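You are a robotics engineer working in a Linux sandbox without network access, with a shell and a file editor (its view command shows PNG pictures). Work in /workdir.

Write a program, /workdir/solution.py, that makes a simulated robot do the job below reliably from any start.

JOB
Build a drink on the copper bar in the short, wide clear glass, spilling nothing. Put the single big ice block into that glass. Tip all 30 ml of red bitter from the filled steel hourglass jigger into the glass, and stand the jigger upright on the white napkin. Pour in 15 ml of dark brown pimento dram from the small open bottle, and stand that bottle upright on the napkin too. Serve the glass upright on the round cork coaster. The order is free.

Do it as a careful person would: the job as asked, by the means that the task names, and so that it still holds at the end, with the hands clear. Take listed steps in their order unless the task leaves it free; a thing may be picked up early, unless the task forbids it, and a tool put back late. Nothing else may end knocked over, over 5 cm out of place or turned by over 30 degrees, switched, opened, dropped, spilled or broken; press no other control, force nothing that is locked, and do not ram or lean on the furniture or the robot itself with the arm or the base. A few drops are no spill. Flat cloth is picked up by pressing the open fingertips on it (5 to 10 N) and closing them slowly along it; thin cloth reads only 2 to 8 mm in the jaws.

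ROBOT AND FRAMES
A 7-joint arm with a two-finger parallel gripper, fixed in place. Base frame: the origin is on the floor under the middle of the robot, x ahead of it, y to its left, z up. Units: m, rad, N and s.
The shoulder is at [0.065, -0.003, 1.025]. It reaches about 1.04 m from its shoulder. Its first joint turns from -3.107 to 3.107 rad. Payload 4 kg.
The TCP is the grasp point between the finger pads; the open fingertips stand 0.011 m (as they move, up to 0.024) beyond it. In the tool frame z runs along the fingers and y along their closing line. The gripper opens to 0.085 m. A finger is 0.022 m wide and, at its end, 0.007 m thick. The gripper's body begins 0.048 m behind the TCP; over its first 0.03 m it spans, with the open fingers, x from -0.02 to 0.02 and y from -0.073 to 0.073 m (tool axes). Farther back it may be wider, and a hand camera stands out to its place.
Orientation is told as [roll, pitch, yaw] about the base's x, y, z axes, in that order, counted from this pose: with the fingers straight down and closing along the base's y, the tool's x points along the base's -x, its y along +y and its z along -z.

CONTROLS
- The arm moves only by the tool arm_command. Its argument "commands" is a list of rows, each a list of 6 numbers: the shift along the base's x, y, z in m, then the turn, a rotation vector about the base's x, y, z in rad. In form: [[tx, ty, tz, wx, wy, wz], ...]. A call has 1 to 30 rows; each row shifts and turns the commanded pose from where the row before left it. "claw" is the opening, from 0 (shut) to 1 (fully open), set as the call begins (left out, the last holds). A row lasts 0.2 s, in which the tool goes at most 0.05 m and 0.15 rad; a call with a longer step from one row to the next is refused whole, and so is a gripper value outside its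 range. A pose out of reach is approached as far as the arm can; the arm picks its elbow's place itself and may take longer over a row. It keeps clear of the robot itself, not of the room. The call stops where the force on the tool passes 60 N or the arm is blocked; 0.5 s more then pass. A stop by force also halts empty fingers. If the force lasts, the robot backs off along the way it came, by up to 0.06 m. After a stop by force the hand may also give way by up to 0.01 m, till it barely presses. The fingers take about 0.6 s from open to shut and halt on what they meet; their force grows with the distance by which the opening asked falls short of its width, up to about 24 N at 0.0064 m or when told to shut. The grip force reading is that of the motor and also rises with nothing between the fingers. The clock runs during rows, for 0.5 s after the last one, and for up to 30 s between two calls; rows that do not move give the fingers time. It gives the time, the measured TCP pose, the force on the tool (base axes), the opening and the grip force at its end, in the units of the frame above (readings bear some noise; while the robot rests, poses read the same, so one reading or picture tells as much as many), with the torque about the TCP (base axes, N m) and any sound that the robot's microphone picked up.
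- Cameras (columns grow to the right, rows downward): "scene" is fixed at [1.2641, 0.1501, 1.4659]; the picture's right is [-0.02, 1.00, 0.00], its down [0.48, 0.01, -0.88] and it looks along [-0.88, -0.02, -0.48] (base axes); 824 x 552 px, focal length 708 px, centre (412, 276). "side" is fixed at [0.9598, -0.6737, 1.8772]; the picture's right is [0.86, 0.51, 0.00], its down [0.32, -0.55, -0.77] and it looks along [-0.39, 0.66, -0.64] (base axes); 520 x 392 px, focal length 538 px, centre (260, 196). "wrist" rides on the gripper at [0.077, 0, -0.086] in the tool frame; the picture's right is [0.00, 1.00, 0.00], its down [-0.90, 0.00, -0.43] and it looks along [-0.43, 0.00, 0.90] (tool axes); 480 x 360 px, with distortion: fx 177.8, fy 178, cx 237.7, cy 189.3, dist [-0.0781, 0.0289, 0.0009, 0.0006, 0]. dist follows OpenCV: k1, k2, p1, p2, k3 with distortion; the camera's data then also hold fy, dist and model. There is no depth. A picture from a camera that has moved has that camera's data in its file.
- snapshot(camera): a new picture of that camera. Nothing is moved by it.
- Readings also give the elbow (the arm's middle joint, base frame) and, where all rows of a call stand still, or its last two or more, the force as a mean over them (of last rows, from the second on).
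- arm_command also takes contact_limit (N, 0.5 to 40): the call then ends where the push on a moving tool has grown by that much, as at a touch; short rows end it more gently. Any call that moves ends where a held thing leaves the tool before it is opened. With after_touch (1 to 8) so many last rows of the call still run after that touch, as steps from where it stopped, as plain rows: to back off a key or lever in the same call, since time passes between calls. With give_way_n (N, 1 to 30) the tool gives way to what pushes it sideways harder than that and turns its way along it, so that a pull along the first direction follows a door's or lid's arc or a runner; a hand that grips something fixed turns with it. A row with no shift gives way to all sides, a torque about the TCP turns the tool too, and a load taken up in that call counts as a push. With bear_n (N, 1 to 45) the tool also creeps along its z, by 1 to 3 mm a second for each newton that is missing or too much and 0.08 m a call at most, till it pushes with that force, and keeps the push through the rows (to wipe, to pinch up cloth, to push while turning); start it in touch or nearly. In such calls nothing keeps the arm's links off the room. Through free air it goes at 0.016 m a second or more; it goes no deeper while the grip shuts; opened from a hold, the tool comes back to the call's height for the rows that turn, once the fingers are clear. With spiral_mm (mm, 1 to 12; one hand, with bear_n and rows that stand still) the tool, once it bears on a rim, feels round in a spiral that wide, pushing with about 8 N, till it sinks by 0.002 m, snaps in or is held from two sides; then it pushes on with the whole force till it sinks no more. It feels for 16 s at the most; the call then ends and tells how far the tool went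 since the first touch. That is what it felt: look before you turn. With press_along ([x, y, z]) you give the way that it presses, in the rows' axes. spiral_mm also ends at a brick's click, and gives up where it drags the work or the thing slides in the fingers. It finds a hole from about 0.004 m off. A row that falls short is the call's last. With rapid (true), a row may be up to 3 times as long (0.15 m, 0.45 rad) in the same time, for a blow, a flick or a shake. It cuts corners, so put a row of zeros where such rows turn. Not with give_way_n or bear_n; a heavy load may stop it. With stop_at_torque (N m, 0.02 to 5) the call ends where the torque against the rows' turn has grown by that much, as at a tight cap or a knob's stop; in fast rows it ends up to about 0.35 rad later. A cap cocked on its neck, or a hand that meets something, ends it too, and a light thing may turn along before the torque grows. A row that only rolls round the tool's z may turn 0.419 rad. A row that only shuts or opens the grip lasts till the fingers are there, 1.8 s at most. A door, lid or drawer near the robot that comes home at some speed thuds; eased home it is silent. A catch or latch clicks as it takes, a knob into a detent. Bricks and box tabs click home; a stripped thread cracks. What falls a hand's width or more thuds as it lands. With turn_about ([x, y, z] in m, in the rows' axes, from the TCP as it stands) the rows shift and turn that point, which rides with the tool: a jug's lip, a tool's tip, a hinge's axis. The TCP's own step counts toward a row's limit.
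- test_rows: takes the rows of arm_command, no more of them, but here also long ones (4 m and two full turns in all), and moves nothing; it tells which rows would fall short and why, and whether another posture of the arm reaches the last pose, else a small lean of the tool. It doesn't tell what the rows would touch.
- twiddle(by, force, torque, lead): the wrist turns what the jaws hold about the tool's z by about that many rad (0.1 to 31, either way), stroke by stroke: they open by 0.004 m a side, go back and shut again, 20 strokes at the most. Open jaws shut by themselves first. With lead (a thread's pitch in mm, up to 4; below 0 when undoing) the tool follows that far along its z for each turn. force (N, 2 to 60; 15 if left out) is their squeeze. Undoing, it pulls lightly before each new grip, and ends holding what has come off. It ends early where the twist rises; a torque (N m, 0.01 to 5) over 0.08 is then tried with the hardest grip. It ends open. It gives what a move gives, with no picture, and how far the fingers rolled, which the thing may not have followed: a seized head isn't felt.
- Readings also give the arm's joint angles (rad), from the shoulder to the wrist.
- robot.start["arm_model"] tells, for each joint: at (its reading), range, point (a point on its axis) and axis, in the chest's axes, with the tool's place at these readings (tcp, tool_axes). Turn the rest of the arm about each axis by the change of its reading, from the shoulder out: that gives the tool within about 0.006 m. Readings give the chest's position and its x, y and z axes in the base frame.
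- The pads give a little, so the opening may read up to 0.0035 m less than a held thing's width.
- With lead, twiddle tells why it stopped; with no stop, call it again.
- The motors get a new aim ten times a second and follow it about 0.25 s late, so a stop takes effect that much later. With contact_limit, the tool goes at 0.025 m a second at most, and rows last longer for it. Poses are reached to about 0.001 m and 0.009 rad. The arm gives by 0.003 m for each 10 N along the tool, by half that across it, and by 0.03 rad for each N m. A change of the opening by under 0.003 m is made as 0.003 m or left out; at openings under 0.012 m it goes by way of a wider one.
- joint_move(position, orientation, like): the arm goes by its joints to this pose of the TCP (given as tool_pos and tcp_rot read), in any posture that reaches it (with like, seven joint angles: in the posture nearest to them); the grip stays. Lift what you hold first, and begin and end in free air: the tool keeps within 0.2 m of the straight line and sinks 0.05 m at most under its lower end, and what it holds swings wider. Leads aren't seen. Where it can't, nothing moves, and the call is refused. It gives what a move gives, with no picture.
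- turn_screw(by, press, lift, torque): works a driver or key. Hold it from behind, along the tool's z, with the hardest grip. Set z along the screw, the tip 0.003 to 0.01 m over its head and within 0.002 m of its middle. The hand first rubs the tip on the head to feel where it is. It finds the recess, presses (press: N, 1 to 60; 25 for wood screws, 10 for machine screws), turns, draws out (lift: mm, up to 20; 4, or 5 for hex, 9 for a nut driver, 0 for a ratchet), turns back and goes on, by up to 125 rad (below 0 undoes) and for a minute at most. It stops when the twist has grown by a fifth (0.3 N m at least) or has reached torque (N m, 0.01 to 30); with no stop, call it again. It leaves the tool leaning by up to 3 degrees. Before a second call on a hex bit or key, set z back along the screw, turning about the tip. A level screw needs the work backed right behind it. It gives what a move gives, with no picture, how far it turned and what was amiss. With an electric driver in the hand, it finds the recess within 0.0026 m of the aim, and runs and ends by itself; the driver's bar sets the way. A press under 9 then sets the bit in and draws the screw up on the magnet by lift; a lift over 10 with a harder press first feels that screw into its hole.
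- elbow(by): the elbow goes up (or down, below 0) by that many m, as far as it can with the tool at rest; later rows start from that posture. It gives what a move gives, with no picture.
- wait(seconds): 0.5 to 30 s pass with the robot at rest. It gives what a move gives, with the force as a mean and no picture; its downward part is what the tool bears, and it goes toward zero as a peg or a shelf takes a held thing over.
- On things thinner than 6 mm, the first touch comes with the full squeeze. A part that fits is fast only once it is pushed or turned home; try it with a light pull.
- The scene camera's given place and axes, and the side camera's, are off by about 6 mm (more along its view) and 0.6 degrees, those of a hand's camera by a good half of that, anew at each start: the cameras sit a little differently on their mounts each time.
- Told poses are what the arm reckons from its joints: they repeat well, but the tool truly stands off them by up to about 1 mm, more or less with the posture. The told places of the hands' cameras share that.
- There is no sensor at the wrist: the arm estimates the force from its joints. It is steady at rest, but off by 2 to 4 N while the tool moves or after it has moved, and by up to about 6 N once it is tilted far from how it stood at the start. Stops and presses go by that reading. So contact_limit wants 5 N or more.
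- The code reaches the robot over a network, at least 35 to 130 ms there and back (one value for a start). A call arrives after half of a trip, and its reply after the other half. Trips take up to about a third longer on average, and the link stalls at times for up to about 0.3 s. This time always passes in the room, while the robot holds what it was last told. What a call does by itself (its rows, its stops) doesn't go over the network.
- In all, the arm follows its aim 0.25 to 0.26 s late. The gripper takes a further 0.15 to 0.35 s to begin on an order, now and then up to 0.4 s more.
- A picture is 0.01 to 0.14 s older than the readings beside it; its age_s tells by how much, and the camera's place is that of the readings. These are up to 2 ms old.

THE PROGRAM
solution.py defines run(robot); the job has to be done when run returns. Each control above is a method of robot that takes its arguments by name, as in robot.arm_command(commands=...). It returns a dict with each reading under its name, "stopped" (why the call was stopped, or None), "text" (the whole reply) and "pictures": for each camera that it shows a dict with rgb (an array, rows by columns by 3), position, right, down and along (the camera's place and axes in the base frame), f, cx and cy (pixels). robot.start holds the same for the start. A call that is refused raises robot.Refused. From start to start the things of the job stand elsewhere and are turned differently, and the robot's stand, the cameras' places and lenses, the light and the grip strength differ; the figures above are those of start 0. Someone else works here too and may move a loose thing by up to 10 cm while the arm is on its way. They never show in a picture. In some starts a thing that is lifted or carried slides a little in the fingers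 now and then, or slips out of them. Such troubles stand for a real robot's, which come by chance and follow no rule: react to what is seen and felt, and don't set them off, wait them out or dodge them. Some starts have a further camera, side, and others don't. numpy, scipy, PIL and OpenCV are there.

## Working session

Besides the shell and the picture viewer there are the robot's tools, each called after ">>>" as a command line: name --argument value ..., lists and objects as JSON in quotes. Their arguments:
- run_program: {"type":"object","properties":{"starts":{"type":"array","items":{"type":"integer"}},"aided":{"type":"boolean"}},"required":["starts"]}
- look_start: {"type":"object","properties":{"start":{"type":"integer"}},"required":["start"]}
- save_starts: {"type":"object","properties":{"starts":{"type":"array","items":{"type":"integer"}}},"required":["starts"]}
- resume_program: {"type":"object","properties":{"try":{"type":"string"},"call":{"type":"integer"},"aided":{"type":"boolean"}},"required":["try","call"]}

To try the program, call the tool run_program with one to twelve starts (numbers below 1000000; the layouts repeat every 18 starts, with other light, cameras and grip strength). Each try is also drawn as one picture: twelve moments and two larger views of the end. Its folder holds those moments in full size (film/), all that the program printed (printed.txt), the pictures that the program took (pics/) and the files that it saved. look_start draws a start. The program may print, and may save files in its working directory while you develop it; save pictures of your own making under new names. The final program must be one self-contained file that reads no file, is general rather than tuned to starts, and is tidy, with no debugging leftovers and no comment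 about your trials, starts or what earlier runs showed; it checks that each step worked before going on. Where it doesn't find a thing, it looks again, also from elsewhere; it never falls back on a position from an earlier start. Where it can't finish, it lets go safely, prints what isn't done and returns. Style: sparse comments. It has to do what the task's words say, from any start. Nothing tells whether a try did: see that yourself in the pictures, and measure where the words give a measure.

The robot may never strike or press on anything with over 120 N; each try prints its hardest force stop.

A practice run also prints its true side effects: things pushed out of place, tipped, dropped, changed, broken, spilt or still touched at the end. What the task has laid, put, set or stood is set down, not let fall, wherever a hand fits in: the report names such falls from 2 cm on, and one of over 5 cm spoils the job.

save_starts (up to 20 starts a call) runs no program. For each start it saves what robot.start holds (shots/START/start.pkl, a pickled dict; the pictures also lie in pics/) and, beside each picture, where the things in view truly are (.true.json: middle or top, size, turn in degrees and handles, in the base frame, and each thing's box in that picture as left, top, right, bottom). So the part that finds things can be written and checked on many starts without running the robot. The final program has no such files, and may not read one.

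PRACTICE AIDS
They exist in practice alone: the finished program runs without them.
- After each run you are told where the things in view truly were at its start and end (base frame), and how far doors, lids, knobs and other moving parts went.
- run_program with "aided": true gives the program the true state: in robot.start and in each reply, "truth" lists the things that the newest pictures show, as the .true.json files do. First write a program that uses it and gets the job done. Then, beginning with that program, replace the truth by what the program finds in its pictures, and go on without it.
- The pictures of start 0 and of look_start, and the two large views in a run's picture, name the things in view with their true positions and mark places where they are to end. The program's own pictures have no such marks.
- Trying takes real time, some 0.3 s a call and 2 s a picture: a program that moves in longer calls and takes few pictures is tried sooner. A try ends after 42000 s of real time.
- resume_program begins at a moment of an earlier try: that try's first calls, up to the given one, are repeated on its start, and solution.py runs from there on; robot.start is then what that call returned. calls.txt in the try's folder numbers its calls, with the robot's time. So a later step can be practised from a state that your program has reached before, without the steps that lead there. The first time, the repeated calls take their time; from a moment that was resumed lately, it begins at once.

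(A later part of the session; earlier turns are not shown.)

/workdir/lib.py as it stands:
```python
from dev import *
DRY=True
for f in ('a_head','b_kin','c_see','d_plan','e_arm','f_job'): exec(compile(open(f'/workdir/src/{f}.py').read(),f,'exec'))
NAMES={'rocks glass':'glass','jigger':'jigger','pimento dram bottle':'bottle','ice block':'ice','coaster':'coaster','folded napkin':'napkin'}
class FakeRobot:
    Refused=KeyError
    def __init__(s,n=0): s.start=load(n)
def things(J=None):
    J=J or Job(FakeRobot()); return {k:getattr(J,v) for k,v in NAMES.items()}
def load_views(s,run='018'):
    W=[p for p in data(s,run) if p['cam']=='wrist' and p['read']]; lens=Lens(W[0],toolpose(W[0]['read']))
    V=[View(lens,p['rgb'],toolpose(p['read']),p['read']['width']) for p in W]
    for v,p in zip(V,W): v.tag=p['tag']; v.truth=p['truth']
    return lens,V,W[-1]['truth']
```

>>> run_program --starts '[55,56,57,58,59,60,61,62,63,64,65,70]' --aided true

```text
start 55: the program ran to its end; ended at 435 s after 315 calls; force stops 0; side effects: none; picture: runs/026_start55/film.png
truly, at the start (base frame, m): ice block middle [0.61, 0.085, 0.976], turned -146.0 degrees; rocks glass top [0.471, 0.112, 0.957], turned 90.0 degrees; jigger middle [0.427, 0.262, 1.006], turned -127.0 degrees; rocks glass middle [0.471, 0.112, 0.986], turned 90.0 degrees; folded napkin middle [0.694, 0.403, 0.948], turned -149.0 degrees; pimento dram bottle middle [0.535, -0.222, 1.04], turned 26.0 degrees; coaster middle [0.58, -0.02, 0.948], turned 90.0 degrees; medium shaker tin middle [0.375, 0.407, 1.03], turned 90.0 degrees; shaker lid middle [0.484, 0.428, 1.082], turned 90.0 degrees; cobbler shaker middle [0.485, 0.428, 0.998], turned 90.0 degrees; cut mixing glass middle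 [0.375, 0.504, 1.013], turned 90.0 degrees; large shaker tin middle [0.454, 0.53, 1.034], turned 90.0 degrees; salt tube cap middle [0.415, 0.596, 1.026], turned 90.0 degrees; dropper cap middle [0.465, 0.591, 1.005], turned 90.0 degrees; salt tube middle [0.415, 0.596, 0.989], turned 90.0 degrees; dropper cap middle [0.505, 0.594, 1.005], turned 110.0 degrees
truly, at the end (base frame, m): ice block middle [0.58, -0.018, 0.994], turned -152.0 degrees; rocks glass top [0.581, -0.018, 0.963], turned 90.0 degrees; jigger middle [0.673, 0.316, 1.013], turned -158.0 degrees; rocks glass middle [0.581, -0.018, 0.992], turned 90.0 degrees; folded napkin middle [0.694, 0.403, 0.948], turned -149.0 degrees; pimento dram bottle middle [0.731, 0.427, 1.047], turned 85.0 degrees; coaster middle [0.58, -0.019, 0.948], turned 89.0 degrees; vermouth bottle stopper middle [0.9, 0.4, 1.266], turned 90.0 degrees; shaker lid middle [0.484, 0.428, 1.082], turned 90.0 degrees; vermouth bottle middle [0.9, 0.4, 1.106], turned 90.0 degrees; ice tongs middle [0.89, 0.196, 0.957], turned 90.0 degrees; cobbler shaker middle [0.485, 0.428, 0.998], turned 90.0 degrees; cocktail strainer middle [0.73, -0.021, 0.952], turned 102.0 degrees; mixing tin middle [0.428, -0.004, 1.009], turned 90.0 degrees; medium shaker tin middle [0.375, 0.407, 1.03], turned 90.0 degrees; rum bottle stopper middle [0.9, 0.55, 1.173], turned 90.0 degrees
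truly, parts that move: torch igniter slides from 0 (shut) to 4 (open) mm: -0 at the start, -0 to -0 on the way, -0 at the end; torch gas knob turns from 0 (shut) to 90 (open) degrees: 0 at the start, 0 to 0 on the way, 0 at the end
The drink is built and served.

start 56: the program ran to its end; ended at 425 s after 308 calls; force stops 0; side effects: none; picture: runs/026_start56/film.png
truly, at the start (base frame, m): ice block middle [0.65, 0.03, 0.976], turned 90.0 degrees; rocks glass top [0.496, 0.022, 0.957], turned 104.0 degrees; jigger middle [0.47, 0.238, 1.006], turned 80.0 degrees; rocks glass middle [0.496, 0.022, 0.986], turned 104.0 degrees; folded napkin middle [0.759, 0.248, 0.948], turned -88.0 degrees; pimento dram bottle middle [0.598, -0.334, 1.04], turned 20.0 degrees; coaster middle [0.63, -0.07, 0.948], turned 90.0 degrees; mixing tin middle [0.478, -0.053, 1.009], turned 90.0 degrees; medium shaker tin middle [0.425, 0.357, 1.03], turned 90.0 degrees; tall jigger middle [0.442, -0.402, 1.013], turned 90.0 degrees
truly, at the end (base frame, m): ice block middle [0.631, -0.071, 0.994], turned 113.0 degrees; rocks glass top [0.63, -0.071, 0.963], turned 107.0 degrees; jigger middle [0.698, 0.183, 1.013], turned 41.0 degrees; rocks glass middle [0.63, -0.071, 0.992], turned 107.0 degrees; folded napkin middle [0.759, 0.248, 0.948], turned -88.0 degrees; pimento dram bottle middle [0.795, 0.291, 1.047], turned 73.0 degrees; coaster middle [0.63, -0.07, 0.948], turned 90.0 degrees; mixing tin middle [0.478, -0.053, 1.009], turned 90.0 degrees; cocktail strainer middle [0.78, -0.071, 0.952], turned 102.0 degrees; shaker lid middle [0.534, 0.378, 1.082], turned 90.0 degrees; ice tongs middle [0.94, 0.146, 0.957], turned 90.0 degrees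; vermouth bottle stopper middle [0.95, 0.35, 1.266], turned 90.0 degrees; cobbler shaker middle [0.535, 0.378, 0.998], turned 90.0 degrees; vermouth bottle middle [0.95, 0.35, 1.106], turned 90.0 degrees; medium shaker tin middle [0.425, 0.357, 1.03], turned 90.0 degrees; ice cube middle [0.75, -0.263, 0.962], turned 87.0 degrees
truly, parts that move: torch igniter slides from 0 (shut) to 4 (open) mm: -0 at the start, -0 to -0 on the way, -0 at the end; torch gas knob turns from 0 (shut) to 90 (open) degrees: 0 at the start, 0 to 0 on the way, 0 at the end
The drink is built and served.

start 57: the program ran to its end; ended at 472 s after 319 calls; force stops 0; side effects: none; picture: runs/026_start57/film.png
truly, at the start (base frame, m): ice block middle [0.567, 0.12, 0.976], turned 30.0 degrees; rocks glass top [0.471, 0.162, 0.957], turned 90.0 degrees; jigger middle [0.399, 0.278, 1.006], turned -66.0 degrees; rocks glass middle [0.471, 0.162, 0.986], turned 90.0 degrees; folded napkin middle [0.703, 0.328, 0.948], turned -87.0 degrees; pimento dram bottle middle [0.554, -0.262, 1.04], turned -83.0 degrees; coaster middle [0.556, 0.016, 0.948], turned -2.0 degrees; medium shaker tin middle [0.375, 0.457, 1.03], turned 90.0 degrees; mixing tin middle [0.428, 0.047, 1.009], turned 90.0 degrees; shaker lid middle [0.484, 0.478, 1.082], turned 90.0 degrees; cobbler shaker middle [0.485, 0.478, 0.998], turned 90.0 degrees; cut mixing glass middle [0.375, 0.554, 1.013], turned 90.0 degrees; large shaker tin middle [0.453, 0.58, 1.034], turned 90.0 degrees
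truly, at the end (base frame, m): ice block middle [0.554, 0.019, 0.994], turned 2.0 degrees; rocks glass top [0.555, 0.018, 0.963], turned 100.0 degrees; jigger middle [0.642, 0.26, 1.013], turned 173.0 degrees; rocks glass middle [0.555, 0.018, 0.992], turned 100.0 degrees; folded napkin middle [0.703, 0.328, 0.948], turned -87.0 degrees; pimento dram bottle middle [0.744, 0.33, 1.047], turned -15.0 degrees; coaster middle [0.556, 0.016, 0.948], turned -2.0 degrees; mixing tin middle [0.428, 0.047, 1.009], turned 90.0 degrees; cocktail strainer middle [0.73, 0.029, 0.952], turned 102.0 degrees; ice tongs middle [0.89, 0.246, 0.957], turned 90.0 degrees; shaker lid middle [0.484, 0.478, 1.082], turned 90.0 degrees; ice cube middle [0.7, -0.163, 0.962], turned 87.0 degrees; vermouth bottle stopper middle [0.9, 0.45, 1.266], turned 90.0 degrees; ice cube middle [0.659, -0.186, 0.962], turned 158.0 degrees; cobbler shaker middle [0.485, 0.478, 0.998], turned 90.0 degrees; vermouth bottle middle [0.9, 0.45, 1.106], turned 90.0 degrees
truly, parts that move: torch igniter slides from 0 (shut) to 4 (open) mm: -0 at the start, -0 to -0 on the way, -0 at the end; torch gas knob turns from 0 (shut) to 90 (open) degrees: 0 at the start, 0 to 0 on the way, 0 at the end
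The drink is built and served.

start 58: the program ran to its end; ended at 422 s after 315 calls; force stops 0; side effects: none; picture: runs/026_start58/film.png
truly, at the start (base frame, m): ice block middle [0.697, 0.127, 0.976], turned 93.0 degrees; rocks glass top [0.462, 0.204, 0.957], turned -78.0 degrees; jigger middle [0.519, 0.282, 1.006], turned -143.0 degrees; rocks glass middle [0.462, 0.204, 0.986], turned -78.0 degrees; folded napkin middle [0.689, 0.331, 0.948], turned 18.0 degrees; pimento dram bottle middle [0.54, -0.263, 1.04], turned -122.0 degrees; coaster middle [0.571, 0.072, 0.948], turned -40.0 degrees; mixing tin middle [0.428, -0.004, 1.009], turned 90.0 degrees; tall jigger middle [0.392, -0.352, 1.013], turned 90.0 degrees; torch gas knob middle [0.365, -0.424, 1.076], turned to 0.0 degrees (shut 0.0, open 90.0); torch igniter middle [0.365, -0.438, 1.104], slid to -0.0 (shut 0.0, open 0.004); wide jigger middle [0.406, -0.41, 1.005], turned 90.0 degrees; bar torch middle [0.365, -0.49, 1.025], turned 90.0 degrees; red bitter bottle cap middle [0.54, -0.5, 1.235], turned 102.0 degrees; ice cube middle [0.659, -0.236, 0.962], turned 158.0 degrees; ice cube middle [0.659, -0.283, 0.962], turned -153.0 degrees
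truly, at the end (base frame, m): ice block middle [0.568, 0.071, 0.994], turned 67.0 degrees; rocks glass top [0.57, 0.071, 0.963], turned -84.0 degrees; jigger middle [0.646, 0.251, 1.013], turned -152.0 degrees; rocks glass middle [0.57, 0.071, 0.992], turned -84.0 degrees; folded napkin middle [0.689, 0.331, 0.948], turned 18.0 degrees; pimento dram bottle middle [0.715, 0.38, 1.047], turned -54.0 degrees; coaster middle [0.571, 0.072, 0.948], turned -40.0 degrees; mixing tin middle [0.428, -0.004, 1.009], turned 90.0 degrees; cocktail strainer middle [0.73, -0.021, 0.952], turned 102.0 degrees; shaker lid middle [0.484, 0.428, 1.082], turned 90.0 degrees; ice tongs middle [0.89, 0.196, 0.957], turned 90.0 degrees; vermouth bottle stopper middle [0.9, 0.4, 1.266], turned 90.0 degrees; cobbler shaker middle [0.485, 0.428, 0.998], turned 90.0 degrees; vermouth bottle middle [0.9, 0.4, 1.106], turned 90.0 degrees; medium shaker tin middle [0.375, 0.407, 1.03], turned 90.0 degrees; ice cube middle [0.7, -0.213, 0.962], turned 87.0 degrees
truly, parts that move: torch gas knob turns from 0 (shut) to 90 (open) degrees: 0 at the start, 0 to 0 on the way, 0 at the end; torch igniter slides from 0 (shut) to 4 (open) mm: -0 at the start, -0 to -0 on the way, -0 at the end
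The drink is built and served.

start 59: the program ran to its end; ended at 423 s after 309 calls; force stops 0; side effects: none; picture: runs/026_start59/film.png
truly, at the start (base frame, m): ice block middle [0.574, 0.034, 0.976], turned -150.0 degrees; rocks glass top [0.471, 0.062, 0.957], turned 90.0 degrees; jigger middle [0.405, 0.227, 1.006], turned -139.0 degrees; rocks glass middle [0.471, 0.062, 0.986], turned 90.0 degrees; folded napkin middle [0.698, 0.242, 0.948], turned 38.0 degrees; pimento dram bottle middle [0.55, -0.2, 1.04], turned 90.0 degrees; coaster middle [0.58, -0.07, 0.948], turned 90.0 degrees; mixing tin middle [0.428, -0.053, 1.009], turned 90.0 degrees; tall jigger middle [0.392, -0.402, 1.013], turned 90.0 degrees; torch gas knob middle [0.365, -0.473, 1.076], turned to 0.0 degrees (shut 0.0, open 90.0); torch igniter middle [0.365, -0.488, 1.104], slid to -0.0 (shut 0.0, open 0.004)
truly, at the end (base frame, m): ice block middle [0.578, -0.066, 0.994], turned -157.0 degrees; rocks glass top [0.578, -0.067, 0.963], turned 101.0 degrees; jigger middle [0.688, 0.153, 1.013], turned -125.0 degrees; rocks glass middle [0.578, -0.067, 0.992], turned 101.0 degrees; folded napkin middle [0.698, 0.242, 0.948], turned 38.0 degrees; pimento dram bottle middle [0.733, 0.268, 1.047], turned 105.0 degrees; coaster middle [0.579, -0.069, 0.948], turned 90.0 degrees; cocktail strainer middle [0.73, -0.071, 0.952], turned 102.0 degrees; mixing tin middle [0.428, -0.053, 1.009], turned 90.0 degrees; ice tongs middle [0.89, 0.146, 0.957], turned 90.0 degrees; ice cube middle [0.7, -0.263, 0.962], turned 87.0 degrees; shaker lid middle [0.484, 0.378, 1.082], turned 90.0 degrees; ice cube middle [0.659, -0.286, 0.962], turned 158.0 degrees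; vermouth bottle middle [0.9, 0.35, 1.106], turned 90.0 degrees; ice cube middle [0.741, -0.286, 0.962], turned 28.0 degrees; ice tub middle [0.7, -0.31, 0.976], turned 90.0 degrees
truly, parts that move: torch gas knob turns from 0 (shut) to 90 (open) degrees: 0 at the start, 0 to 0 on the way, 0 at the end; torch igniter slides from 0 (shut) to 4 (open) mm: -0 at the start, -0 to -0 on the way, -0 at the end
The drink is built and served.

start 60: the program ran to its end; ended at 567 s after 514 calls; force stops 0; side effects: none; picture: runs/026_start60/film.png
truly, at the start (base frame, m): ice block middle [0.576, 0.147, 0.976], turned 180.0 degrees; rocks glass top [0.446, 0.196, 0.957], turned -43.0 degrees; jigger middle [0.466, 0.325, 1.006], turned -44.0 degrees; rocks glass middle [0.446, 0.196, 0.986], turned -43.0 degrees; folded napkin middle [0.685, 0.35, 0.948], turned -54.0 degrees; pimento dram bottle middle [0.532, -0.126, 1.04], turned -102.0 degrees; coaster middle [0.589, 0.048, 0.948], turned 82.0 degrees; torch igniter middle [0.365, -0.388, 1.104], slid to -0.0 (shut 0.0, open 0.004); torch gas knob middle [0.365, -0.373, 1.076], turned to 0.0 degrees (shut 0.0, open 90.0); tall jigger middle [0.392, -0.302, 1.013], turned 90.0 degrees; wide jigger middle [0.406, -0.36, 1.005], turned 90.0 degrees; bar torch middle [0.365, -0.44, 1.025], turned 90.0 degrees; mixing tin middle [0.428, 0.047, 1.009], turned 90.0 degrees; red bitter bottle cap middle [0.54, -0.45, 1.235], turned 102.0 degrees; red bitter bottle middle [0.54, -0.45, 1.093], turned 102.0 degrees; ice cube middle [0.659, -0.186, 0.962], turned 158.0 degrees
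truly, at the end (base frame, m): ice block middle [0.576, 0.147, 0.976], turned 180.0 degrees; rocks glass top [0.59, 0.05, 0.963], turned -27.0 degrees; jigger middle [0.466, 0.325, 1.006], turned -44.0 degrees; rocks glass middle [0.59, 0.05, 0.993], turned -27.0 degrees; folded napkin middle [0.685, 0.35, 0.948], turned -54.0 degrees; pimento dram bottle middle [0.532, -0.126, 1.04], turned -102.0 degrees; coaster middle [0.589, 0.048, 0.948], turned 82.0 degrees; mixing tin middle [0.428, 0.047, 1.009], turned 90.0 degrees; cocktail strainer middle [0.73, 0.029, 0.952], turned 102.0 degrees; ice cube middle [0.659, -0.186, 0.962], turned 158.0 degrees; ice cube middle [0.7, -0.163, 0.962], turned 87.0 degrees; ice tub middle [0.7, -0.21, 0.976], turned 90.0 degrees; ice cube middle [0.7, -0.21, 0.962], turned 89.0 degrees; ice cube middle [0.659, -0.233, 0.962], turned -153.0 degrees; ice cube middle [0.741, -0.186, 0.962], turned 28.0 degrees; ice cube middle [0.7, -0.257, 0.962], turned -85.0 degrees
truly, parts that move: torch igniter slides from 0 (shut) to 4 (open) mm: -0 at the start, -0 to -0 on the way, -0 at the end; torch gas knob turns from 0 (shut) to 90 (open) degrees: 0 at the start, 0 to 0 on the way, 0 at the end
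At 15 ml of dram in the glass and its bottle on the napkin: there is no clear way for the bottle.
At 15 ml of dram in the glass and its bottle on the napkin: there is no clear way for the bottle.
At 15 ml of dram in the glass and its bottle on the napkin: there is no clear way for the bottle.
At 15 ml of dram in the glass and its bottle on the napkin: there is no clear way for the bottle.
At 15 ml of dram in the glass and its bottle on the napkin: there is no clear way for the bottle.
At 15 ml of dram in the glass and its bottle on the napkin: there is no clear way for the bottle.
Not done: 15 ml of dram in the glass and its bottle on the napkin; the red bitter in the glass and the jigger on the napkin; the ice block in the glass.

start 61: the program ran to its end; ended at 457 s after 315 calls; force stops 0; side effects: none; picture: runs/026_start61/film.png
truly, at the start (base frame, m): ice block middle [0.687, 0.143, 0.976], turned 59.0 degrees; rocks glass top [0.416, 0.172, 0.957], turned -77.0 degrees; jigger middle [0.412, 0.341, 1.006], turned 162.0 degrees; rocks glass middle [0.416, 0.172, 0.986], turned -77.0 degrees; folded napkin middle [0.624, 0.34, 0.948], turned -168.0 degrees; pimento dram bottle middle [0.498, -0.176, 1.04], turned -78.0 degrees; coaster middle [0.499, -0.037, 0.948], turned -95.0 degrees; medium shaker tin middle [0.325, 0.407, 1.03], turned 90.0 degrees; shaker lid middle [0.434, 0.428, 1.082], turned 90.0 degrees; cobbler shaker middle [0.435, 0.428, 0.998], turned 90.0 degrees; cut mixing glass middle [0.325, 0.504, 1.013], turned 90.0 degrees; large shaker tin middle [0.403, 0.53, 1.034], turned 90.0 degrees; salt tube cap middle [0.365, 0.597, 1.026], turned 90.0 degrees; dropper cap middle [0.415, 0.591, 1.005],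 turned 90.0 degrees; dropper cap middle [0.455, 0.594, 1.005], turned 110.0 degrees; dropper bottle middle [0.415, 0.591, 0.985], turned 90.0 degrees
truly, at the end (base frame, m): ice block middle [0.5, -0.036, 0.994], turned 55.0 degrees; rocks glass top [0.501, -0.035, 0.963], turned -76.0 degrees; jigger middle [0.575, 0.254, 1.013], turned 169.0 degrees; rocks glass middle [0.501, -0.035, 0.992], turned -76.0 degrees; folded napkin middle [0.624, 0.34, 0.948], turned -168.0 degrees; pimento dram bottle middle [0.653, 0.389, 1.047], turned -42.0 degrees; coaster middle [0.499, -0.037, 0.948], turned -95.0 degrees; mixing tin middle [0.378, -0.004, 1.009], turned 90.0 degrees; shaker lid middle [0.434, 0.428, 1.082], turned 90.0 degrees; cocktail strainer middle [0.68, -0.021, 0.952], turned 102.0 degrees; ice tongs middle [0.84, 0.196, 0.957], turned 90.0 degrees; cobbler shaker middle [0.435, 0.428, 0.998], turned 90.0 degrees; vermouth bottle middle [0.85, 0.4, 1.106], turned 90.0 degrees; medium shaker tin middle [0.325, 0.407, 1.03], turned 90.0 degrees; ice cube middle [0.65, -0.213, 0.962], turned 87.0 degrees
truly, parts that move: torch igniter slides from 0 (shut) to 4 (open) mm: -0 at the start, -0 to -0 on the way, -0 at the end; torch gas knob turns from 0 (shut) to 90 (open) degrees: 0 at the start, 0 to 0 on the way, 0 at the end
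The drink is built and served.

start 62: the program ran to its end; ended at 456 s after 318 calls; force stops 0; side effects: none; picture: runs/026_start62/film.png
truly, at the start (base frame, m): ice block middle [0.622, 0.173, 0.976], turned -100.0 degrees; rocks glass top [0.471, 0.162, 0.957], turned 90.0 degrees; jigger middle [0.468, 0.316, 1.006], turned -57.0 degrees; rocks glass middle [0.471, 0.162, 0.986], turned 90.0 degrees; folded napkin middle [0.676, 0.391, 0.948], turned 161.0 degrees; pimento dram bottle middle [0.536, -0.164, 1.04], turned -103.0 degrees; coaster middle [0.584, -0.035, 0.948], turned 85.0 degrees; mixing tin middle [0.428, 0.047, 1.009], turned 90.0 degrees; tall jigger middle [0.392, -0.302, 1.013], turned 90.0 degrees; torch gas knob middle [0.365, -0.373, 1.076], turned to 0.0 degrees (shut 0.0, open 90.0); torch igniter middle [0.365, -0.388, 1.104], slid to -0.0 (shut 0.0, open 0.004); wide jigger middle [0.406, -0.36, 1.005], turned 90.0 degrees; bar torch middle [0.365, -0.44, 1.025], turned 90.0 degrees; ice cube middle [0.659, -0.233, 0.962], turned -153.0 degrees; ice cube middle [0.7, -0.163, 0.962], turned 87.0 degrees
truly, at the end (base frame, m): ice block middle [0.585, -0.033, 0.994], turned -94.0 degrees; rocks glass top [0.586, -0.034, 0.963], turned 93.0 degrees; jigger middle [0.597, 0.35, 1.013], turned -36.0 degrees; rocks glass middle [0.586, -0.034, 0.992], turned 93.0 degrees; folded napkin middle [0.676, 0.391, 0.948], turned 161.0 degrees; pimento dram bottle middle [0.686, 0.431, 1.047], turned -28.0 degrees; coaster middle [0.584, -0.034, 0.948], turned 85.0 degrees; shaker lid middle [0.484, 0.478, 1.082], turned 90.0 degrees; mixing tin middle [0.428, 0.047, 1.009], turned 90.0 degrees; cobbler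 shaker middle [0.485, 0.478, 0.998], turned 90.0 degrees; vermouth bottle stopper middle [0.9, 0.45, 1.266], turned 90.0 degrees; medium shaker tin middle [0.375, 0.457, 1.03], turned 90.0 degrees; ice tongs middle [0.89, 0.246, 0.957], turned 90.0 degrees; cocktail strainer middle [0.73, 0.029, 0.952], turned 102.0 degrees; vermouth bottle middle [0.9, 0.45, 1.106], turned 90.0 degrees; large shaker tin middle [0.453, 0.58, 1.034], turned 90.0 degrees
truly, parts that move: torch gas knob turns from 0 (shut) to 90 (open) degrees: 0 at the start, 0 to 0 on the way, 0 at the end; torch igniter slides from 0 (shut) to 4 (open) mm: -0 at the start, -0 to -0 on the way, -0 at the end
The drink is built and served.

start 63: the program ran to its end; ended at 514 s after 366 calls; force stops 0; side effects: none; picture: runs/026_start63/film.png
truly, at the start (base frame, m): ice block middle [0.563, 0.037, 0.976], turned 151.0 degrees; rocks glass top [0.525, 0.132, 0.957], turned -18.0 degrees; jigger middle [0.441, 0.187, 1.006], turned -39.0 degrees; rocks glass middle [0.525, 0.132, 0.987], turned -18.0 degrees; folded napkin middle [0.682, 0.34, 0.948], turned 44.0 degrees; pimento dram bottle middle [0.555, -0.337, 1.04], turned -87.0 degrees; coaster middle [0.579, -0.13, 0.948], turned 15.0 degrees; shaker lid middle [0.484, 0.378, 1.082], turned 90.0 degrees; medium shaker tin middle [0.375, 0.357, 1.03], turned 90.0 degrees; cobbler shaker middle [0.485, 0.378, 0.998], turned 90.0 degrees; mixing tin middle [0.428, -0.053, 1.009], turned 90.0 degrees; large shaker tin middle [0.453, 0.48, 1.034], turned 90.0 degrees; cut mixing glass middle [0.375, 0.454, 1.013], turned 90.0 degrees; salt tube cap middle [0.415, 0.547, 1.026], turned 90.0 degrees; dropper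 cap middle [0.465, 0.541, 1.005], turned 90.0 degrees; dropper cap middle [0.505, 0.544, 1.005], turned 110.0 degrees
truly, at the end (base frame, m): ice block middle [0.58, -0.13, 0.994], turned 166.0 degrees; rocks glass top [0.58, -0.13, 0.963], turned -4.0 degrees; jigger middle [0.68, 0.249, 1.013], turned -92.0 degrees; rocks glass middle [0.58, -0.13, 0.992], turned -4.0 degrees; folded napkin middle [0.682, 0.34, 0.948], turned 44.0 degrees; pimento dram bottle middle [0.739, 0.337, 1.047], turned -13.0 degrees; coaster middle [0.579, -0.13, 0.948], turned 15.0 degrees; vermouth bottle stopper middle [0.9, 0.35, 1.266], turned 90.0 degrees; shaker lid middle [0.484, 0.378, 1.082], turned 90.0 degrees; ice tongs middle [0.89, 0.146, 0.957], turned 90.0 degrees; vermouth bottle middle [0.9, 0.35, 1.106], turned 90.0 degrees; cocktail strainer middle [0.73, -0.071, 0.952], turned 102.0 degrees; cobbler shaker middle [0.485, 0.378, 0.998], turned 90.0 degrees; mixing tin middle [0.428, -0.053, 1.009], turned 90.0 degrees; medium shaker tin middle [0.375, 0.357, 1.03], turned 90.0 degrees; large shaker tin middle [0.453, 0.48, 1.034], turned 90.0 degrees
truly, parts that move: torch igniter slides from 0 (shut) to 4 (open) mm: -0 at the start, -0 to -0 on the way, -0 at the end; torch gas knob turns from 0 (shut) to 90 (open) degrees: 0 at the start, 0 to 0 on the way, 0 at the end
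At the glass on the coaster: stopped in row 6: the held thing left the tool; the commanded pose is now the measured one.
The drink is built and served.

start 64: the program ran to its end; ended at 422 s after 293 calls; force stops 0; side effects: none; picture: runs/026_start64/film.png
truly, at the start (base frame, m): ice block middle [0.593, 0.138, 0.976], turned -57.0 degrees; rocks glass top [0.461, 0.178, 0.957], turned -75.0 degrees; jigger middle [0.467, 0.301, 1.006], turned -167.0 degrees; rocks glass middle [0.461, 0.178, 0.986], turned -75.0 degrees; folded napkin middle [0.673, 0.355, 0.948], turned 138.0 degrees; pimento dram bottle middle [0.549, -0.136, 1.04], turned -88.0 degrees; coaster middle [0.558, 0.009, 0.948], turned -26.0 degrees; medium shaker tin middle [0.375, 0.457, 1.03], turned 90.0 degrees; shaker lid middle [0.484, 0.478, 1.082], turned 90.0 degrees; cut mixing glass middle [0.375, 0.554, 1.013], turned 90.0 degrees; cobbler shaker middle [0.485, 0.478, 0.998], turned 90.0 degrees; mixing tin middle [0.428, 0.046, 1.009], turned 90.0 degrees; large shaker tin middle [0.454, 0.58, 1.034], turned 90.0 degrees; salt tube cap middle [0.415, 0.646, 1.026], turned 90.0 degrees
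truly, at the end (base frame, m): ice block middle [0.557, 0.011, 0.994], turned -89.0 degrees; rocks glass top [0.558, 0.011, 0.963], turned -81.0 degrees; jigger middle [0.627, 0.305, 1.013], turned -156.0 degrees; rocks glass middle [0.558, 0.011, 0.992], turned -81.0 degrees; folded napkin middle [0.673, 0.355, 0.948], turned 138.0 degrees; pimento dram bottle middle [0.732, 0.36, 1.047], turned -46.0 degrees; coaster middle [0.558, 0.01, 0.948], turned -27.0 degrees; vermouth bottle stopper middle [0.9, 0.45, 1.266], turned 90.0 degrees; ice tongs middle [0.89, 0.246, 0.957], turned 90.0 degrees; shaker lid middle [0.484, 0.478, 1.082], turned 90.0 degrees; vermouth bottle middle [0.9, 0.45, 1.106], turned 90.0 degrees; cocktail strainer middle [0.73, 0.029, 0.952], turned 102.0 degrees; cobbler shaker middle [0.485, 0.478, 0.998], turned 90.0 degrees; mixing tin middle [0.428, 0.046, 1.009], turned 90.0 degrees; medium shaker tin middle [0.375, 0.457, 1.03], turned 90.0 degrees; large shaker tin middle [0.454, 0.58, 1.034], turned 90.0 degrees
truly, parts that move: torch igniter slides from 0 (shut) to 4 (open) mm: -0 at the start, -0 to -0 on the way, -0 at the end; torch gas knob turns from 0 (shut) to 90 (open) degrees: 0 at the start, 0 to 0 on the way, 0 at the end
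The drink is built and served.

start 65: the program ran to its end; ended at 424 s after 314 calls; force stops 0; side effects: none; picture: runs/026_start65/film.png
truly, at the start (base frame, m): ice block middle [0.55, 0.08, 0.976], turned 90.0 degrees; rocks glass top [0.421, 0.112, 0.957], turned 90.0 degrees; jigger middle [0.354, 0.116, 1.006], turned 123.0 degrees; rocks glass middle [0.421, 0.112, 0.986], turned 90.0 degrees; folded napkin middle [0.641, 0.302, 0.948], turned -157.0 degrees; pimento dram bottle middle [0.5, -0.15, 1.04], turned 90.0 degrees; coaster middle [0.53, -0.02, 0.948], turned 90.0 degrees; shaker lid middle [0.434, 0.428, 1.082], turned 90.0 degrees; medium shaker tin middle [0.325, 0.407, 1.03], turned 90.0 degrees; cobbler shaker middle [0.435, 0.428, 0.998], turned 90.0 degrees; mixing tin middle [0.378, -0.004, 1.009], turned 90.0 degrees; large shaker tin middle [0.403, 0.53, 1.034], turned 90.0 degrees; cut mixing glass middle [0.325, 0.504, 1.013], turned 90.0 degrees; salt tube cap middle [0.365, 0.597, 1.026], turned 90.0 degrees; dropper cap middle [0.455, 0.594, 1.005], turned 110.0 degrees; dropper cap middle [0.494, 0.595, 1.005], turned 130.0 degrees
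truly, at the end (base frame, m): ice block middle [0.529, -0.018, 0.994], turned 88.0 degrees; rocks glass top [0.53, -0.019, 0.963], turned 94.0 degrees; jigger middle [0.603, 0.219, 1.013], turned 158.0 degrees; rocks glass middle [0.53, -0.019, 0.992], turned 94.0 degrees; folded napkin middle [0.641, 0.302, 0.948], turned -157.0 degrees; pimento dram bottle middle [0.663, 0.356, 1.047], turned 149.0 degrees; coaster middle [0.53, -0.019, 0.948], turned 90.0 degrees; mixing tin middle [0.378, -0.004, 1.009], turned 90.0 degrees; cocktail strainer middle [0.68, -0.021, 0.952], turned 102.0 degrees; ice tongs middle [0.84, 0.196, 0.957], turned 90.0 degrees; shaker lid middle [0.434, 0.428, 1.082], turned 90.0 degrees; vermouth bottle stopper middle [0.85, 0.4, 1.266], turned 90.0 degrees; ice cube middle [0.65, -0.213, 0.962], turned 87.0 degrees; vermouth bottle middle [0.85, 0.4, 1.106], turned 90.0 degrees; cobbler shaker middle [0.435, 0.428, 0.998], turned 90.0 degrees; ice cube middle [0.609, -0.236, 0.962], turned 158.0 degrees
truly, parts that move: torch igniter slides from 0 (shut) to 4 (open) mm: -0 at the start, -0 to -0 on the way, -0 at the end; torch gas knob turns from 0 (shut) to 90 (open) degrees: 0 at the start, 0 to 0 on the way, 0 at the end
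The drink is built and served.

start 70: the program ran to its end; ended at 652 s after 461 calls; force stops 0; side effects: none; picture: runs/026_start70/film.png
truly, at the start (base frame, m): ice block middle [0.612, 0.115, 0.976], turned 96.0 degrees; rocks glass top [0.521, 0.162, 0.957], turned 90.0 degrees; jigger middle [0.449, 0.219, 1.006], turned 109.0 degrees; rocks glass middle [0.521, 0.162, 0.986], turned 90.0 degrees; folded napkin middle [0.743, 0.322, 0.948], turned 130.0 degrees; pimento dram bottle middle [0.592, -0.17, 1.04], turned 151.0 degrees; coaster middle [0.62, 0.007, 0.948], turned -3.0 degrees; torch igniter middle [0.415, -0.388, 1.104], slid to -0.0 (shut 0.0, open 0.004); torch gas knob middle [0.415, -0.373, 1.076], turned to 0.0 degrees (shut 0.0, open 90.0); tall jigger middle [0.442, -0.302, 1.013], turned 90.0 degrees; wide jigger middle [0.456, -0.36, 1.005], turned 90.0 degrees; bar torch middle [0.415, -0.44, 1.025], turned 90.0 degrees; mixing tin middle [0.478, 0.047, 1.009], turned 90.0 degrees; red bitter bottle middle [0.59, -0.45, 1.093], turned 102.0 degrees
truly, at the end (base frame, m): ice block middle [0.618, 0.003, 0.994], turned 119.0 degrees; rocks glass top [0.618, 0.003, 0.963], turned 102.0 degrees; jigger middle [0.694, 0.28, 1.013], turned 130.0 degrees; rocks glass middle [0.618, 0.003, 0.992], turned 102.0 degrees; folded napkin middle [0.743, 0.322, 0.948], turned 130.0 degrees; pimento dram bottle middle [0.802, 0.318, 1.047], turned 171.0 degrees; coaster middle [0.618, 0.005, 0.948], turned -2.0 degrees; ice tongs middle [0.94, 0.246, 0.957], turned 90.0 degrees; cocktail strainer middle [0.786, 0.03, 0.952], turned 95.0 degrees; vermouth bottle middle [0.95, 0.45, 1.106], turned 90.0 degrees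; shaker lid middle [0.534, 0.478, 1.082], turned 90.0 degrees; mixing tin middle [0.478, 0.047, 1.009], turned 90.0 degrees; cobbler shaker middle [0.535, 0.478, 0.998], turned 90.0 degrees; medium shaker tin middle [0.425, 0.457, 1.03], turned 90.0 degrees; ice cube middle [0.75, -0.163, 0.962], turned 87.0 degrees
truly, parts that move: torch igniter slides from 0 (shut) to 4 (open) mm: -0 at the start, -0 to -0 on the way, -0 at the end; torch gas knob turns from 0 (shut) to 90 (open) degrees: 0 at the start, 0 to 0 on the way, 0 at the end
At the glass on the coaster: stopped in row 10: the held thing left the tool; the commanded pose is now the measured one.
At the ice block in the glass: the ice block is not where it was.
The drink is built and served.
```

```bash
cd /workdir; grep -v "REFUSED\|covered" runs/026_start60/log.txt | cut -c1-190 | head -70; ls runs/026_start60
```

```text
[108 149.9 307] seek gla [-0.8 -0.1] 36 ['0.29*1.00', '0.19*0.50', '0.19*0.50']
[108 149.9 308] seek bot [-0.3  1.6] 36 ['0.47*1.00', '0.22*1.00', '0.18*1.00']
[108 149.9 309] seek jig [1.2 1.1] 36 ['0.53*1.00', '0.37*0.62', '0.36*0.50']
[108 149.9 310] seek ice [-0.6 -0.3] 36 ['0.55*1.00', '0.29*1.00', '0.22*1.00']
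[108 149.9 310] survey coa [-0.1  0.2] nap [-1.3 -0.6] gla [-0.8 -0.1] bot [-0.3  1.6] jig [1.2 1.1] ice [-0.6 -0.3] 26
[108 149.9 318] PLAN glass 0.86 [0.19, 0.01, 0.21, 0.05, 0.19] [ 0.435  0.302 -0.053  1.061  0.016  1.778  0.302] 8.0s
[112 181.8 357] confirm glass 0.46 seen 1.00 [-0.8 -0.1] -> [-1. -0.]  z 0.238
[114 183.4 360] confirm glass 0.55 seen 1.00 [-1. -0.] -> [-1.2 -0.2]  z 0.183
[116 185.2 363] confirm glass 0.57 seen 1.00 [-1.2 -0.2] -> [-1.7 -0.4]  z 0.110
[119 191.2 372] took glass 0.076
[121 194.4 379] confirm coaster 0.46 seen 1.00 [-0.1  0.2] -> [-0.1  0.2] held z 0.101
[123 198.9 390] STOP stopped in row 11: touch [] [0.5892, 0.0488, 1.0109] [-0.1, 0.5, -1.6] 0.076
[123 198.9 390] lowered to -0.1 w 0.076
[123 198.9 390] release glass z 0.066
[127 204.6 399] confirm glass 0.70 seen 1.00 [-0.8 -1.3] -> [-1.3 -0.6]  z 0.252
[127 204.6 400] PLAN bottle None None None 0.5s
[127 204.6 400] PLAN bottle None None None 0.3s
[127 204.6 400] PRINT At 15 ml of dram in the glass and its bottle on the napkin: there is no clear way for the bottle.
[144 222.0 427] seek coa [-0.4 -0.1] 5 ['0.47*1.00', '0.22*1.00', '0.21*0.50']
[159 235.8 449] seek nap [-1.6 -0.6] 10 ['0.65*1.00', '0.23*1.00', '0.22*1.00']
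[159 235.8 449] seek gla [-1.1 -0. ] 10 ['0.42*1.00', '0.13*0.50', '0.13*0.50']
[174 250.0 474] seek bot [-1.4  0.4] 15 ['0.58*1.00', '0.16*1.00', '0.16*1.00']
[189 264.2 497] seek jig [-2.4  1.4] 20 ['0.48*1.00', '0.20*0.50', '0.18*0.50']
[204 277.0 520] seek ice [-0.5 -0.6] 25 ['0.66*1.00', '0.23*1.00', '0.22*1.00']
[204 277.0 520] PLAN bottle None None None 0.1s
[204 277.0 520] PLAN bottle None None None 0.1s
[204 277.0 520] PRINT At 15 ml of dram in the glass and its bottle on the napkin: there is no clear way for the bottle.
[221 292.7 547] seek coa [-0.5 -0.3] 5 ['0.47*1.00', '0.22*1.00', '0.20*0.99']
[236 307.2 570] seek nap [-1.8 -0.7] 10 ['0.65*1.00', '0.22*1.00', '0.21*1.00']
[236 307.2 571] seek gla [-1.  0.] 10 ['0.41*1.00', '0.13*0.60', '0.13*0.50']
[251 321.5 598] seek bot [-1.9  0.1] 15 ['0.52*1.00', '0.16*1.00', '0.16*1.00']
[266 335.6 622] seek jig [-0.8  1.7] 20 ['0.48*1.00', '0.19*0.50', '0.18*0.50']
[281 348.8 647] seek ice [-0.6 -0.5] 25 ['0.66*1.00', '0.23*1.00', '0.23*1.00']
[281 348.8 647] PLAN bottle None None None 0.2s
[281 348.8 647] PLAN bottle None None None 0.2s
[281 348.8 647] PRINT At 15 ml of dram in the glass and its bottle on the napkin: there is no clear way for the bottle.
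[298 365.1 674] seek coa [-0.3 -0.2] 5 ['0.47*1.00', '0.22*1.00', '0.21*0.50']
[313 379.7 699] seek nap [-1.6 -0.8] 10 ['0.64*1.00', '0.23*1.00', '0.22*1.00']
[313 379.7 699] seek gla [-0.9  0.1] 10 ['0.41*1.00', '0.14*0.50', '0.13*0.53']
[328 393.9 725] seek bot [-0.9  0.8] 15 ['0.55*1.00', '0.16*1.00', '0.16*1.00']
[343 408.2 749] seek jig [-2.1  1.6] 20 ['0.48*1.00', '0.19*0.50', '0.18*0.50']
[358 421.5 775] seek ice [-0.5 -0.4] 25 ['0.66*1.00', '0.23*1.00', '0.21*1.00']
[358 421.5 775] PLAN bottle None None None 0.1s
[358 421.5 775] PLAN bottle None None None 0.1s
[358 421.5 775] PRINT At 15 ml of dram in the glass and its bottle on the napkin: there is no clear way for the bottle.
[375 437.0 803] seek coa [-0.3 -0.4] 5 ['0.47*1.00', '0.22*1.00', '0.20*0.50']
[390 451.2 827] seek nap [-1.7 -0.9] 10 ['0.65*1.00', '0.22*1.00', '0.21*1.00']
[390 451.2 828] seek gla [-1.  0.] 10 ['0.44*1.00', '0.13*0.50', '0.13*1.00']
[405 465.1 854] seek bot [-1.7  0.3] 15 ['0.54*1.00', '0.16*1.00', '0.15*1.00']
[420 479.5 879] seek jig [-1.3  1.4] 20 ['0.49*1.00', '0.19*0.50', '0.18*0.50']
[435 492.4 900] seek ice [-0.4 -0.5] 25 ['0.66*1.00', '0.22*1.00', '0.22*1.00']
[435 492.4 900] PLAN bottle None None None 0.1s
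[435 492.4 900] PLAN bottle None None None 0.1s
[435 492.4 900] PRINT At 15 ml of dram in the glass and its bottle on the napkin: there is no clear way for the bottle.
[452 508.2 926] seek coa [-0.5 -0.6] 5 ['0.48*1.00', '0.22*1.00', '0.20*0.50']
[467 522.6 951] seek nap [-1.6 -0.7] 10 ['0.64*1.00', '0.23*1.00', '0.22*1.00']
[467 522.6 951] seek gla [-1.  0.] 10 ['0.41*1.00', '0.13*0.56', '0.12*0.50']
[482 536.9 977] seek bot [-0.6 -0.1] 15 ['0.54*1.00', '0.16*1.00', '0.15*1.00']
[497 551.1 999] seek jig [-2.2  1.3] 20 ['0.47*1.00', '0.19*0.50', '0.18*0.50']
[512 564.1 1022] seek ice [-0.5 -0.5] 25 ['0.66*1.00', '0.23*1.00', '0.22*1.00']
[512 564.1 1022] PLAN bottle None None None 0.1s
[512 564.1 1022] PLAN bottle None None None 0.1s
[512 564.1 1022] PRINT At 15 ml of dram in the glass and its bottle on the napkin: there is no clear way for the bottle.
[514 567.2 1026] PRINT Not done: 15 ml of dram in the glass and its bottle on the napkin; the red bitter in the glass and the jigger on the napkin; the ice block in the glass.
[514 567.2 1026] END
calls.txt
film
film.png
keep.pkl
log.txt
pics
printed.txt
solution.py
survey.pkl
```

```bash
cd /workdir && grep -v "REFUSED\|covered\|watch" runs/026_start70/log.txt | cut -c1-190; cat t14.py; cat plans.sh
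```

```text
[112 148.2 309] seek gla [ 0.5 -0.4] 36 ['0.36*1.00', '0.18*0.50', '0.17*0.50']
[112 148.2 310] seek bot [-0. -1.] 36 ['0.48*1.00', '0.25*1.00', '0.20*1.00']
[112 148.2 312] seek jig [0.4 0.8] 36 ['0.57*1.00', '0.37*0.58', '0.37*0.50']
[112 148.2 314] seek ice [-0.2 -0.7] 36 ['0.66*1.00', '0.24*1.00', '0.23*1.00']
[112 148.2 314] survey coa [ 0.5 -0.6] nap [ 0.1 -1.4] gla [ 0.5 -0.4] bot [-0. -1.] jig [0.4 0.8] ice [-0.2 -0.7] 23
[112 148.2 324] PLAN glass 1.55 [0.19, 0.07, 0.24, 0.03, 0.19] [ 0.41   0.461  0.161  0.821 -0.075  1.864  1.399] 9.6s
[116 181.4 365] confirm glass 0.70 seen 1.00 [ 0.5 -0.4] -> [1.1 0.2]  z 0.237
[118 183.1 368] confirm glass 0.67 seen 1.00 [1.1 0.2] -> [ 1.3 -0.2]  z 0.183
[120 184.8 371] confirm glass 0.53 seen 1.00 [ 1.3 -0.2] -> [ 1.4 -0.4]  z 0.109
[123 190.7 381] took glass 0.0744
[124 193.2 387] TRUTH moved ice block [0.612, 0.115, 0.976] -> [0.723, 0.092, 0.976] tilt 0 last seen 190.7 tcp [0.522 0.162 1.004]
[124 193.2 387] STOP stopped in row 10: the held thing left the tool [] [0.5803, 0.0649, 1.1164] [-0.4, 2.4, 0.1] 0.0489
[124 193.2 387] PRINT At the glass on the coaster: stopped in row 10: the held thing left the tool; the commanded pose is now the measured one.
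[124 193.2 387] release glass z 0.171
[125 195.6 391] TRUTH moved ice block [0.723, 0.092, 0.976] -> [0.73, 0.091, 0.976] tilt 0 last seen 193.2 tcp [0.58  0.065 1.116]
[143 216.9 430] seek coa [ 0.2 -0.9] 5 ['0.62*1.00', '0.25*1.00', '0.25*0.50']
[143 216.9 430] seek gla [-0.3 -1.2] 5 ['0.29*1.00', '0.15*0.50', '0.11*0.73']
[143 216.9 434] PLAN glass 1.61 [0.19, 0.15, 0.81, 0.04, 0.19] [ 0.261  0.53   0.015  0.704 -0.008  1.907 -0.127] 4.4s
[147 226.2 451] confirm glass 0.55 seen 1.00 [-0.3 -1.2] -> [ 0.4 -0.8]  z 0.237
[149 227.8 454] confirm glass 0.58 seen 1.00 [ 0.4 -0.8] -> [-0.2 -1.1]  z 0.183
[151 229.5 457] confirm glass 0.48 seen 1.00 [-0.2 -1.1] -> [-0.1 -1.1]  z 0.110
[154 235.7 468] took glass 0.0759
[156 238.8 477] confirm coaster 0.52 seen 1.00 [ 0.2 -0.9] -> [ 0.2 -0.9] held z 0.101
[158 243.3 487] STOP stopped in row 11: touch [] [0.6202, 0.0059, 1.0109] [0.8, 0.8, -1.6] 0.0759
[158 243.3 487] lowered to -0.1 w 0.0759
[158 243.3 487] release glass z 0.066
[162 248.8 495] confirm glass 0.86 seen 1.00 [-0.8 -0.2] -> [-0.9 -0.5]  z 0.247
[162 248.8 501] PLAN bottle 1.58 [0.25, 0.01, 0.04, 0.03, 0.3, 0.03, 0.25] [-0.016  0.081  0.847  2.073 -1.729  0.994  2.088] 5.5s
[166 264.6 526] confirm bottle 0.57 seen 0.79 [-0. -1.] -> [-1.7 -0.4]  z 0.263
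[168 266.1 529] confirm bottle 0.68 seen 0.82 [-1.7 -0.4] -> [-2.5 -0.4]  z 0.215
[170 267.9 533] confirm bottle 0.70 seen 1.00 [-2.5 -0.4] -> [-0.4 -0.7]  z 0.147
[173 275.6 546] took bottle 0.0801
[188 287.8 583] confirm glass 0.65 seen 0.85 [-0.9 -0.5] -> [-1.7 -1. ] held z 0.122
[190 289.9 590] confirm glass 0.69 seen 0.82 [-1.7 -1. ] -> [-1.5 -0.5] held z 0.121
[194 294.4 602] plan_on () [0.3, 0.03, 0.25] turn 0.0
[213 309.2 646] confirm napkin 0.98 seen 0.44 [ 0.1 -1.4] -> [ 0.1 -1.4] held z 0.119
[234 325.6 696] confirm napkin 0.00 seen 0.00 [ 0.1 -1.4] -> [ 0.1 -1.4] held z 0.110
[236 330.1 708] STOP stopped in row 11: touch [] [0.7977, 0.3138, 1.0202] [0.6, 1.3, -1.7] 0.0796
[236 330.1 708] lowered to 1.2 w 0.0796
[236 330.1 708] release bottle z 0.075
[240 337.1 721] confirm bottle 0.00 seen 0.00 [-0.5 -2.3] -> [-0.5 -2.3]  z 0.320
[240 337.1 731] PLAN jigger 2.54 [0.27, 0.0, 0.38, 0.64, 0.38, 0.01, 0.27] [ 0.962  0.117 -0.272  1.725  1.018  1.46  -1.818] 9.2s
[246 364.5 769] confirm jigger 0.54 seen 1.00 [0.4 0.8] -> [ 0.6 -0.9]  z 0.242
[248 366.4 773] confirm jigger 0.48 seen 1.00 [ 0.6 -0.9] -> [-0.3  0. ]  z 0.175
[250 368.2 776] confirm jigger 0.59 seen 1.00 [-0.3  0. ] -> [-1.1  0.3]  z 0.089
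[253 374.7 786] took jigger 0.0229
[255 379.2 931] INHAND jigger [ 0.   0.4 -7.1] dtilt 0 w 0.0239
[255 379.2 931] confirm glass 0.67 seen 0.58 [-1.5 -0.5] -> [-1.5 -0.5] held z 0.093
[256 379.2 938] INHAND jigger [ 0.   0.4 -7.1] dtilt 0 w 0.0239
[257 379.2 947] bitter 0.83 True
[259 382.5 1062] INHAND jigger [-1.1 -0.  -6.5] dtilt 1 w 0.0239
[259 382.5 1062] confirm glass 0.77 seen 0.65 [0.5 0.5] -> [-1.2  0.8] held z 0.095
[260 385.1 1142] plan_on () [0.44, 0.01, 0.25] turn -7.5
[261 388.8 1216] TRUTH moved ice block [0.73, 0.091, 0.976] -> [0.741, 0.09, 0.976] tilt 0 last seen 385.1 tcp [0.659 0.079 1.037]
[261 388.8 1216] TRUTH moved cocktail strainer [0.78, 0.03, 0.952] -> [0.785, 0.03, 0.952] tilt 0 last seen 385.1 tcp [0.659 0.079 1.037]
[262 388.8 1221] INHAND jigger [-1.  -0.4 -5.9] dtilt 1 w 0.0239
[262 388.8 1221] confirm napkin 0.30 seen 0.19 [ 0.1 -1.4] -> [ 0.1 -1.4] held z 0.095
[264 391.4 1271] INHAND jigger [ 0.  -0.1 -6.6] dtilt 1 w 0.0239
[264 391.4 1271] confirm napkin 0.54 seen 0.25 [ 0.1 -1.4] -> [ 0.1 -1.4] held z 0.092
[266 395.8 1284] STOP stopped in row 11: touch [] [0.6943, 0.2811, 1.0066] [-1.8, 0.3, -2.1] 0.0231
[267 397.2 1289] STOP stopped in row 3: touch [] [0.6949, 0.28, 1.0043] [-1.6, 0.4, -0.8] 0.0231
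[267 397.2 1289] lowered to 3.3 w 0.0231
[267 397.2 1289] release jigger z 0.059
[271 402.9 1309] confirm jigger 0.79 seen 1.00 [ 0.9 -0. ] -> [ 0.3 -0.7]  z 0.241
[271 402.9 1313] PLAN ice block 0.74 [0.05, 0.01, 0.14, 0.33, 0.0, 0.01] [ 0.143  0.344 -0.097  1.017  0.042  1.398 -1.693] 4.1s
[275 413.7 1328] confirm ice block 0.01 seen 1.00 [-129.2   24.3] -> [-129.2   24.3]  z 0.255
[275 413.7 1328] PRINT At the ice block in the glass: the ice block is not where it was.
[292 432.9 1357] seek ice None 5 ['0.28*1.00', '0.25*1.00', '0.23*1.00']
[408 571.2 1563] seek gla [-0.2 -0.7] 36 ['0.48*1.00', '0.17*1.00', '0.13*1.00']
[408 571.2 1563] seek bot [ 1.9 -0.9] 36 ['0.36*1.00', '0.20*1.00', '0.18*1.00']
[408 571.2 1563] seek jig [ 2.5 -0.8] 36 ['0.63*1.00', '0.45*1.00', '0.36*1.00']
[408 571.2 1564] seek ice [-0.4 -0.9] 36 ['0.56*1.00', '0.23*1.00', '0.20*1.00']
[408 571.2 1564] survey coa [ 0.2 -0.7] nap [ 0.1 -1.2] gla [-0.2 -0.7] bot [ 1.9 -0.9] jig [ 2.5 -0.8] ice [-0.4 -0.9] 24
[408 571.2 1565] PLAN ice block 1.09 [0.05, 0.0, 0.15, 0.33, 0.0, 0.01] [ 0.361  0.563  0.467  0.796 -0.244  1.274 -0.275] 1.2s
[412 591.4 1586] confirm ice block 0.90 seen 1.00 [-0.4 -0.9] -> [-0.9 -1.3]  z 0.248
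[414 592.9 1589] confirm ice block 0.91 seen 1.00 [-0.9 -1.3] -> [ 0.  -1.1]  z 0.188
[416 594.7 1591] confirm ice block 0.82 seen 1.00 [ 0.  -1.1] -> [-0.2 -0.8]  z 0.109
[419 601.1 1598] took ice block 0.046
[421 606.2 1608] confirm glass 0.73 seen 1.00 [-0.2 -0.7] -> [-0.8 -1.2] held z 0.183
[423 608.4 1612] INHAND ice block [1.5 1.  2.9] dtilt -0 w 0.046
[423 608.4 1612] confirm glass 0.92 seen 0.43 [-0.8 -1.2] -> [-0.8 -1.2] held z 0.183
[427 617.3 1626] release ice block z 0.108
[431 622.5 1632] confirm ice block 0.86 seen 1.00 [ 0.5 -0.9] -> [ 0.2 -1.1]  z 0.245
[446 636.0 1648] seek coa [-0.5 -1.5] 5 ['0.44*1.00', '0.24*1.00', '0.19*1.00']
[461 651.4 1667] seek nap [-1.2 -0.9] 10 ['0.52*1.00', '0.23*1.00', '0.22*1.00']
[461 651.4 1667] seek gla [-1.3 -0.8] 10 ['0.51*1.00', '0.12*1.00', '0.11*1.00']
[461 651.4 1668] seek bot [ 0.6 -1.9] 10 ['0.53*1.00', '0.20*1.00', '0.14*1.00']
[461 651.4 1668] seek jig [-0.6  1.6] 10 ['0.54*1.00', '0.17*1.00', '0.16*1.00']
[461 651.4 1668] seek ice [-1.  -1.2] 10 ['0.60*1.00', '0.22*1.00', '0.21*1.00']
[461 651.4 1668] PRINT The drink is built and served.
[461 651.4 1668] END
# offline planner on the surveys of a run
from lib import *
import re
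src=open('t10.py').read(); exec(src[src.index('def why'):src.index('for s in [int')])
run=sys.argv[1]
for s in sys.argv[2:]:
    cl,at=pickle.load(open(f'runs/{run}_start{s}/survey.pkl','rb')); J=Job(FakeRobot()); J.planner.clutter=cl; off=np.zeros(2)
    K=pickle.load(open(f'runs/{run}_start{s}/keep.pkl','rb'))[0]['at']
    for t in J.things: t.at=K[t.name]
    print(s,*['%s %d,%d'%(t.name[:3],*(t.xy*1e3)) for t in J.things])
    def take(th,r):
        t0=time.time(); describe(J,th,r,t0,off)
        if r: th.at=r.legs[-2].keys[-1]@np.linalg.inv(r.hold); print('      ',r.first.round(2))
        raise Done
    J.take=take
    for w,needs,step in J.open_steps():
        try: step()
        except Done: pass
(python t14.py 022 0 2 3 5 9 10 12 13 14 > /tmp/p1.txt 2>&1 ) & (python t14.py 022 15 16 17 > /tmp/p2.txt 2>&1; python t14.py 023 1 4 6 7 8 11 >> /tmp/p2.txt 2>&1); wait; cat /tmp/p1.txt /tmp/p2.txt | grep -v "^       \[" | cut -c1-150
```

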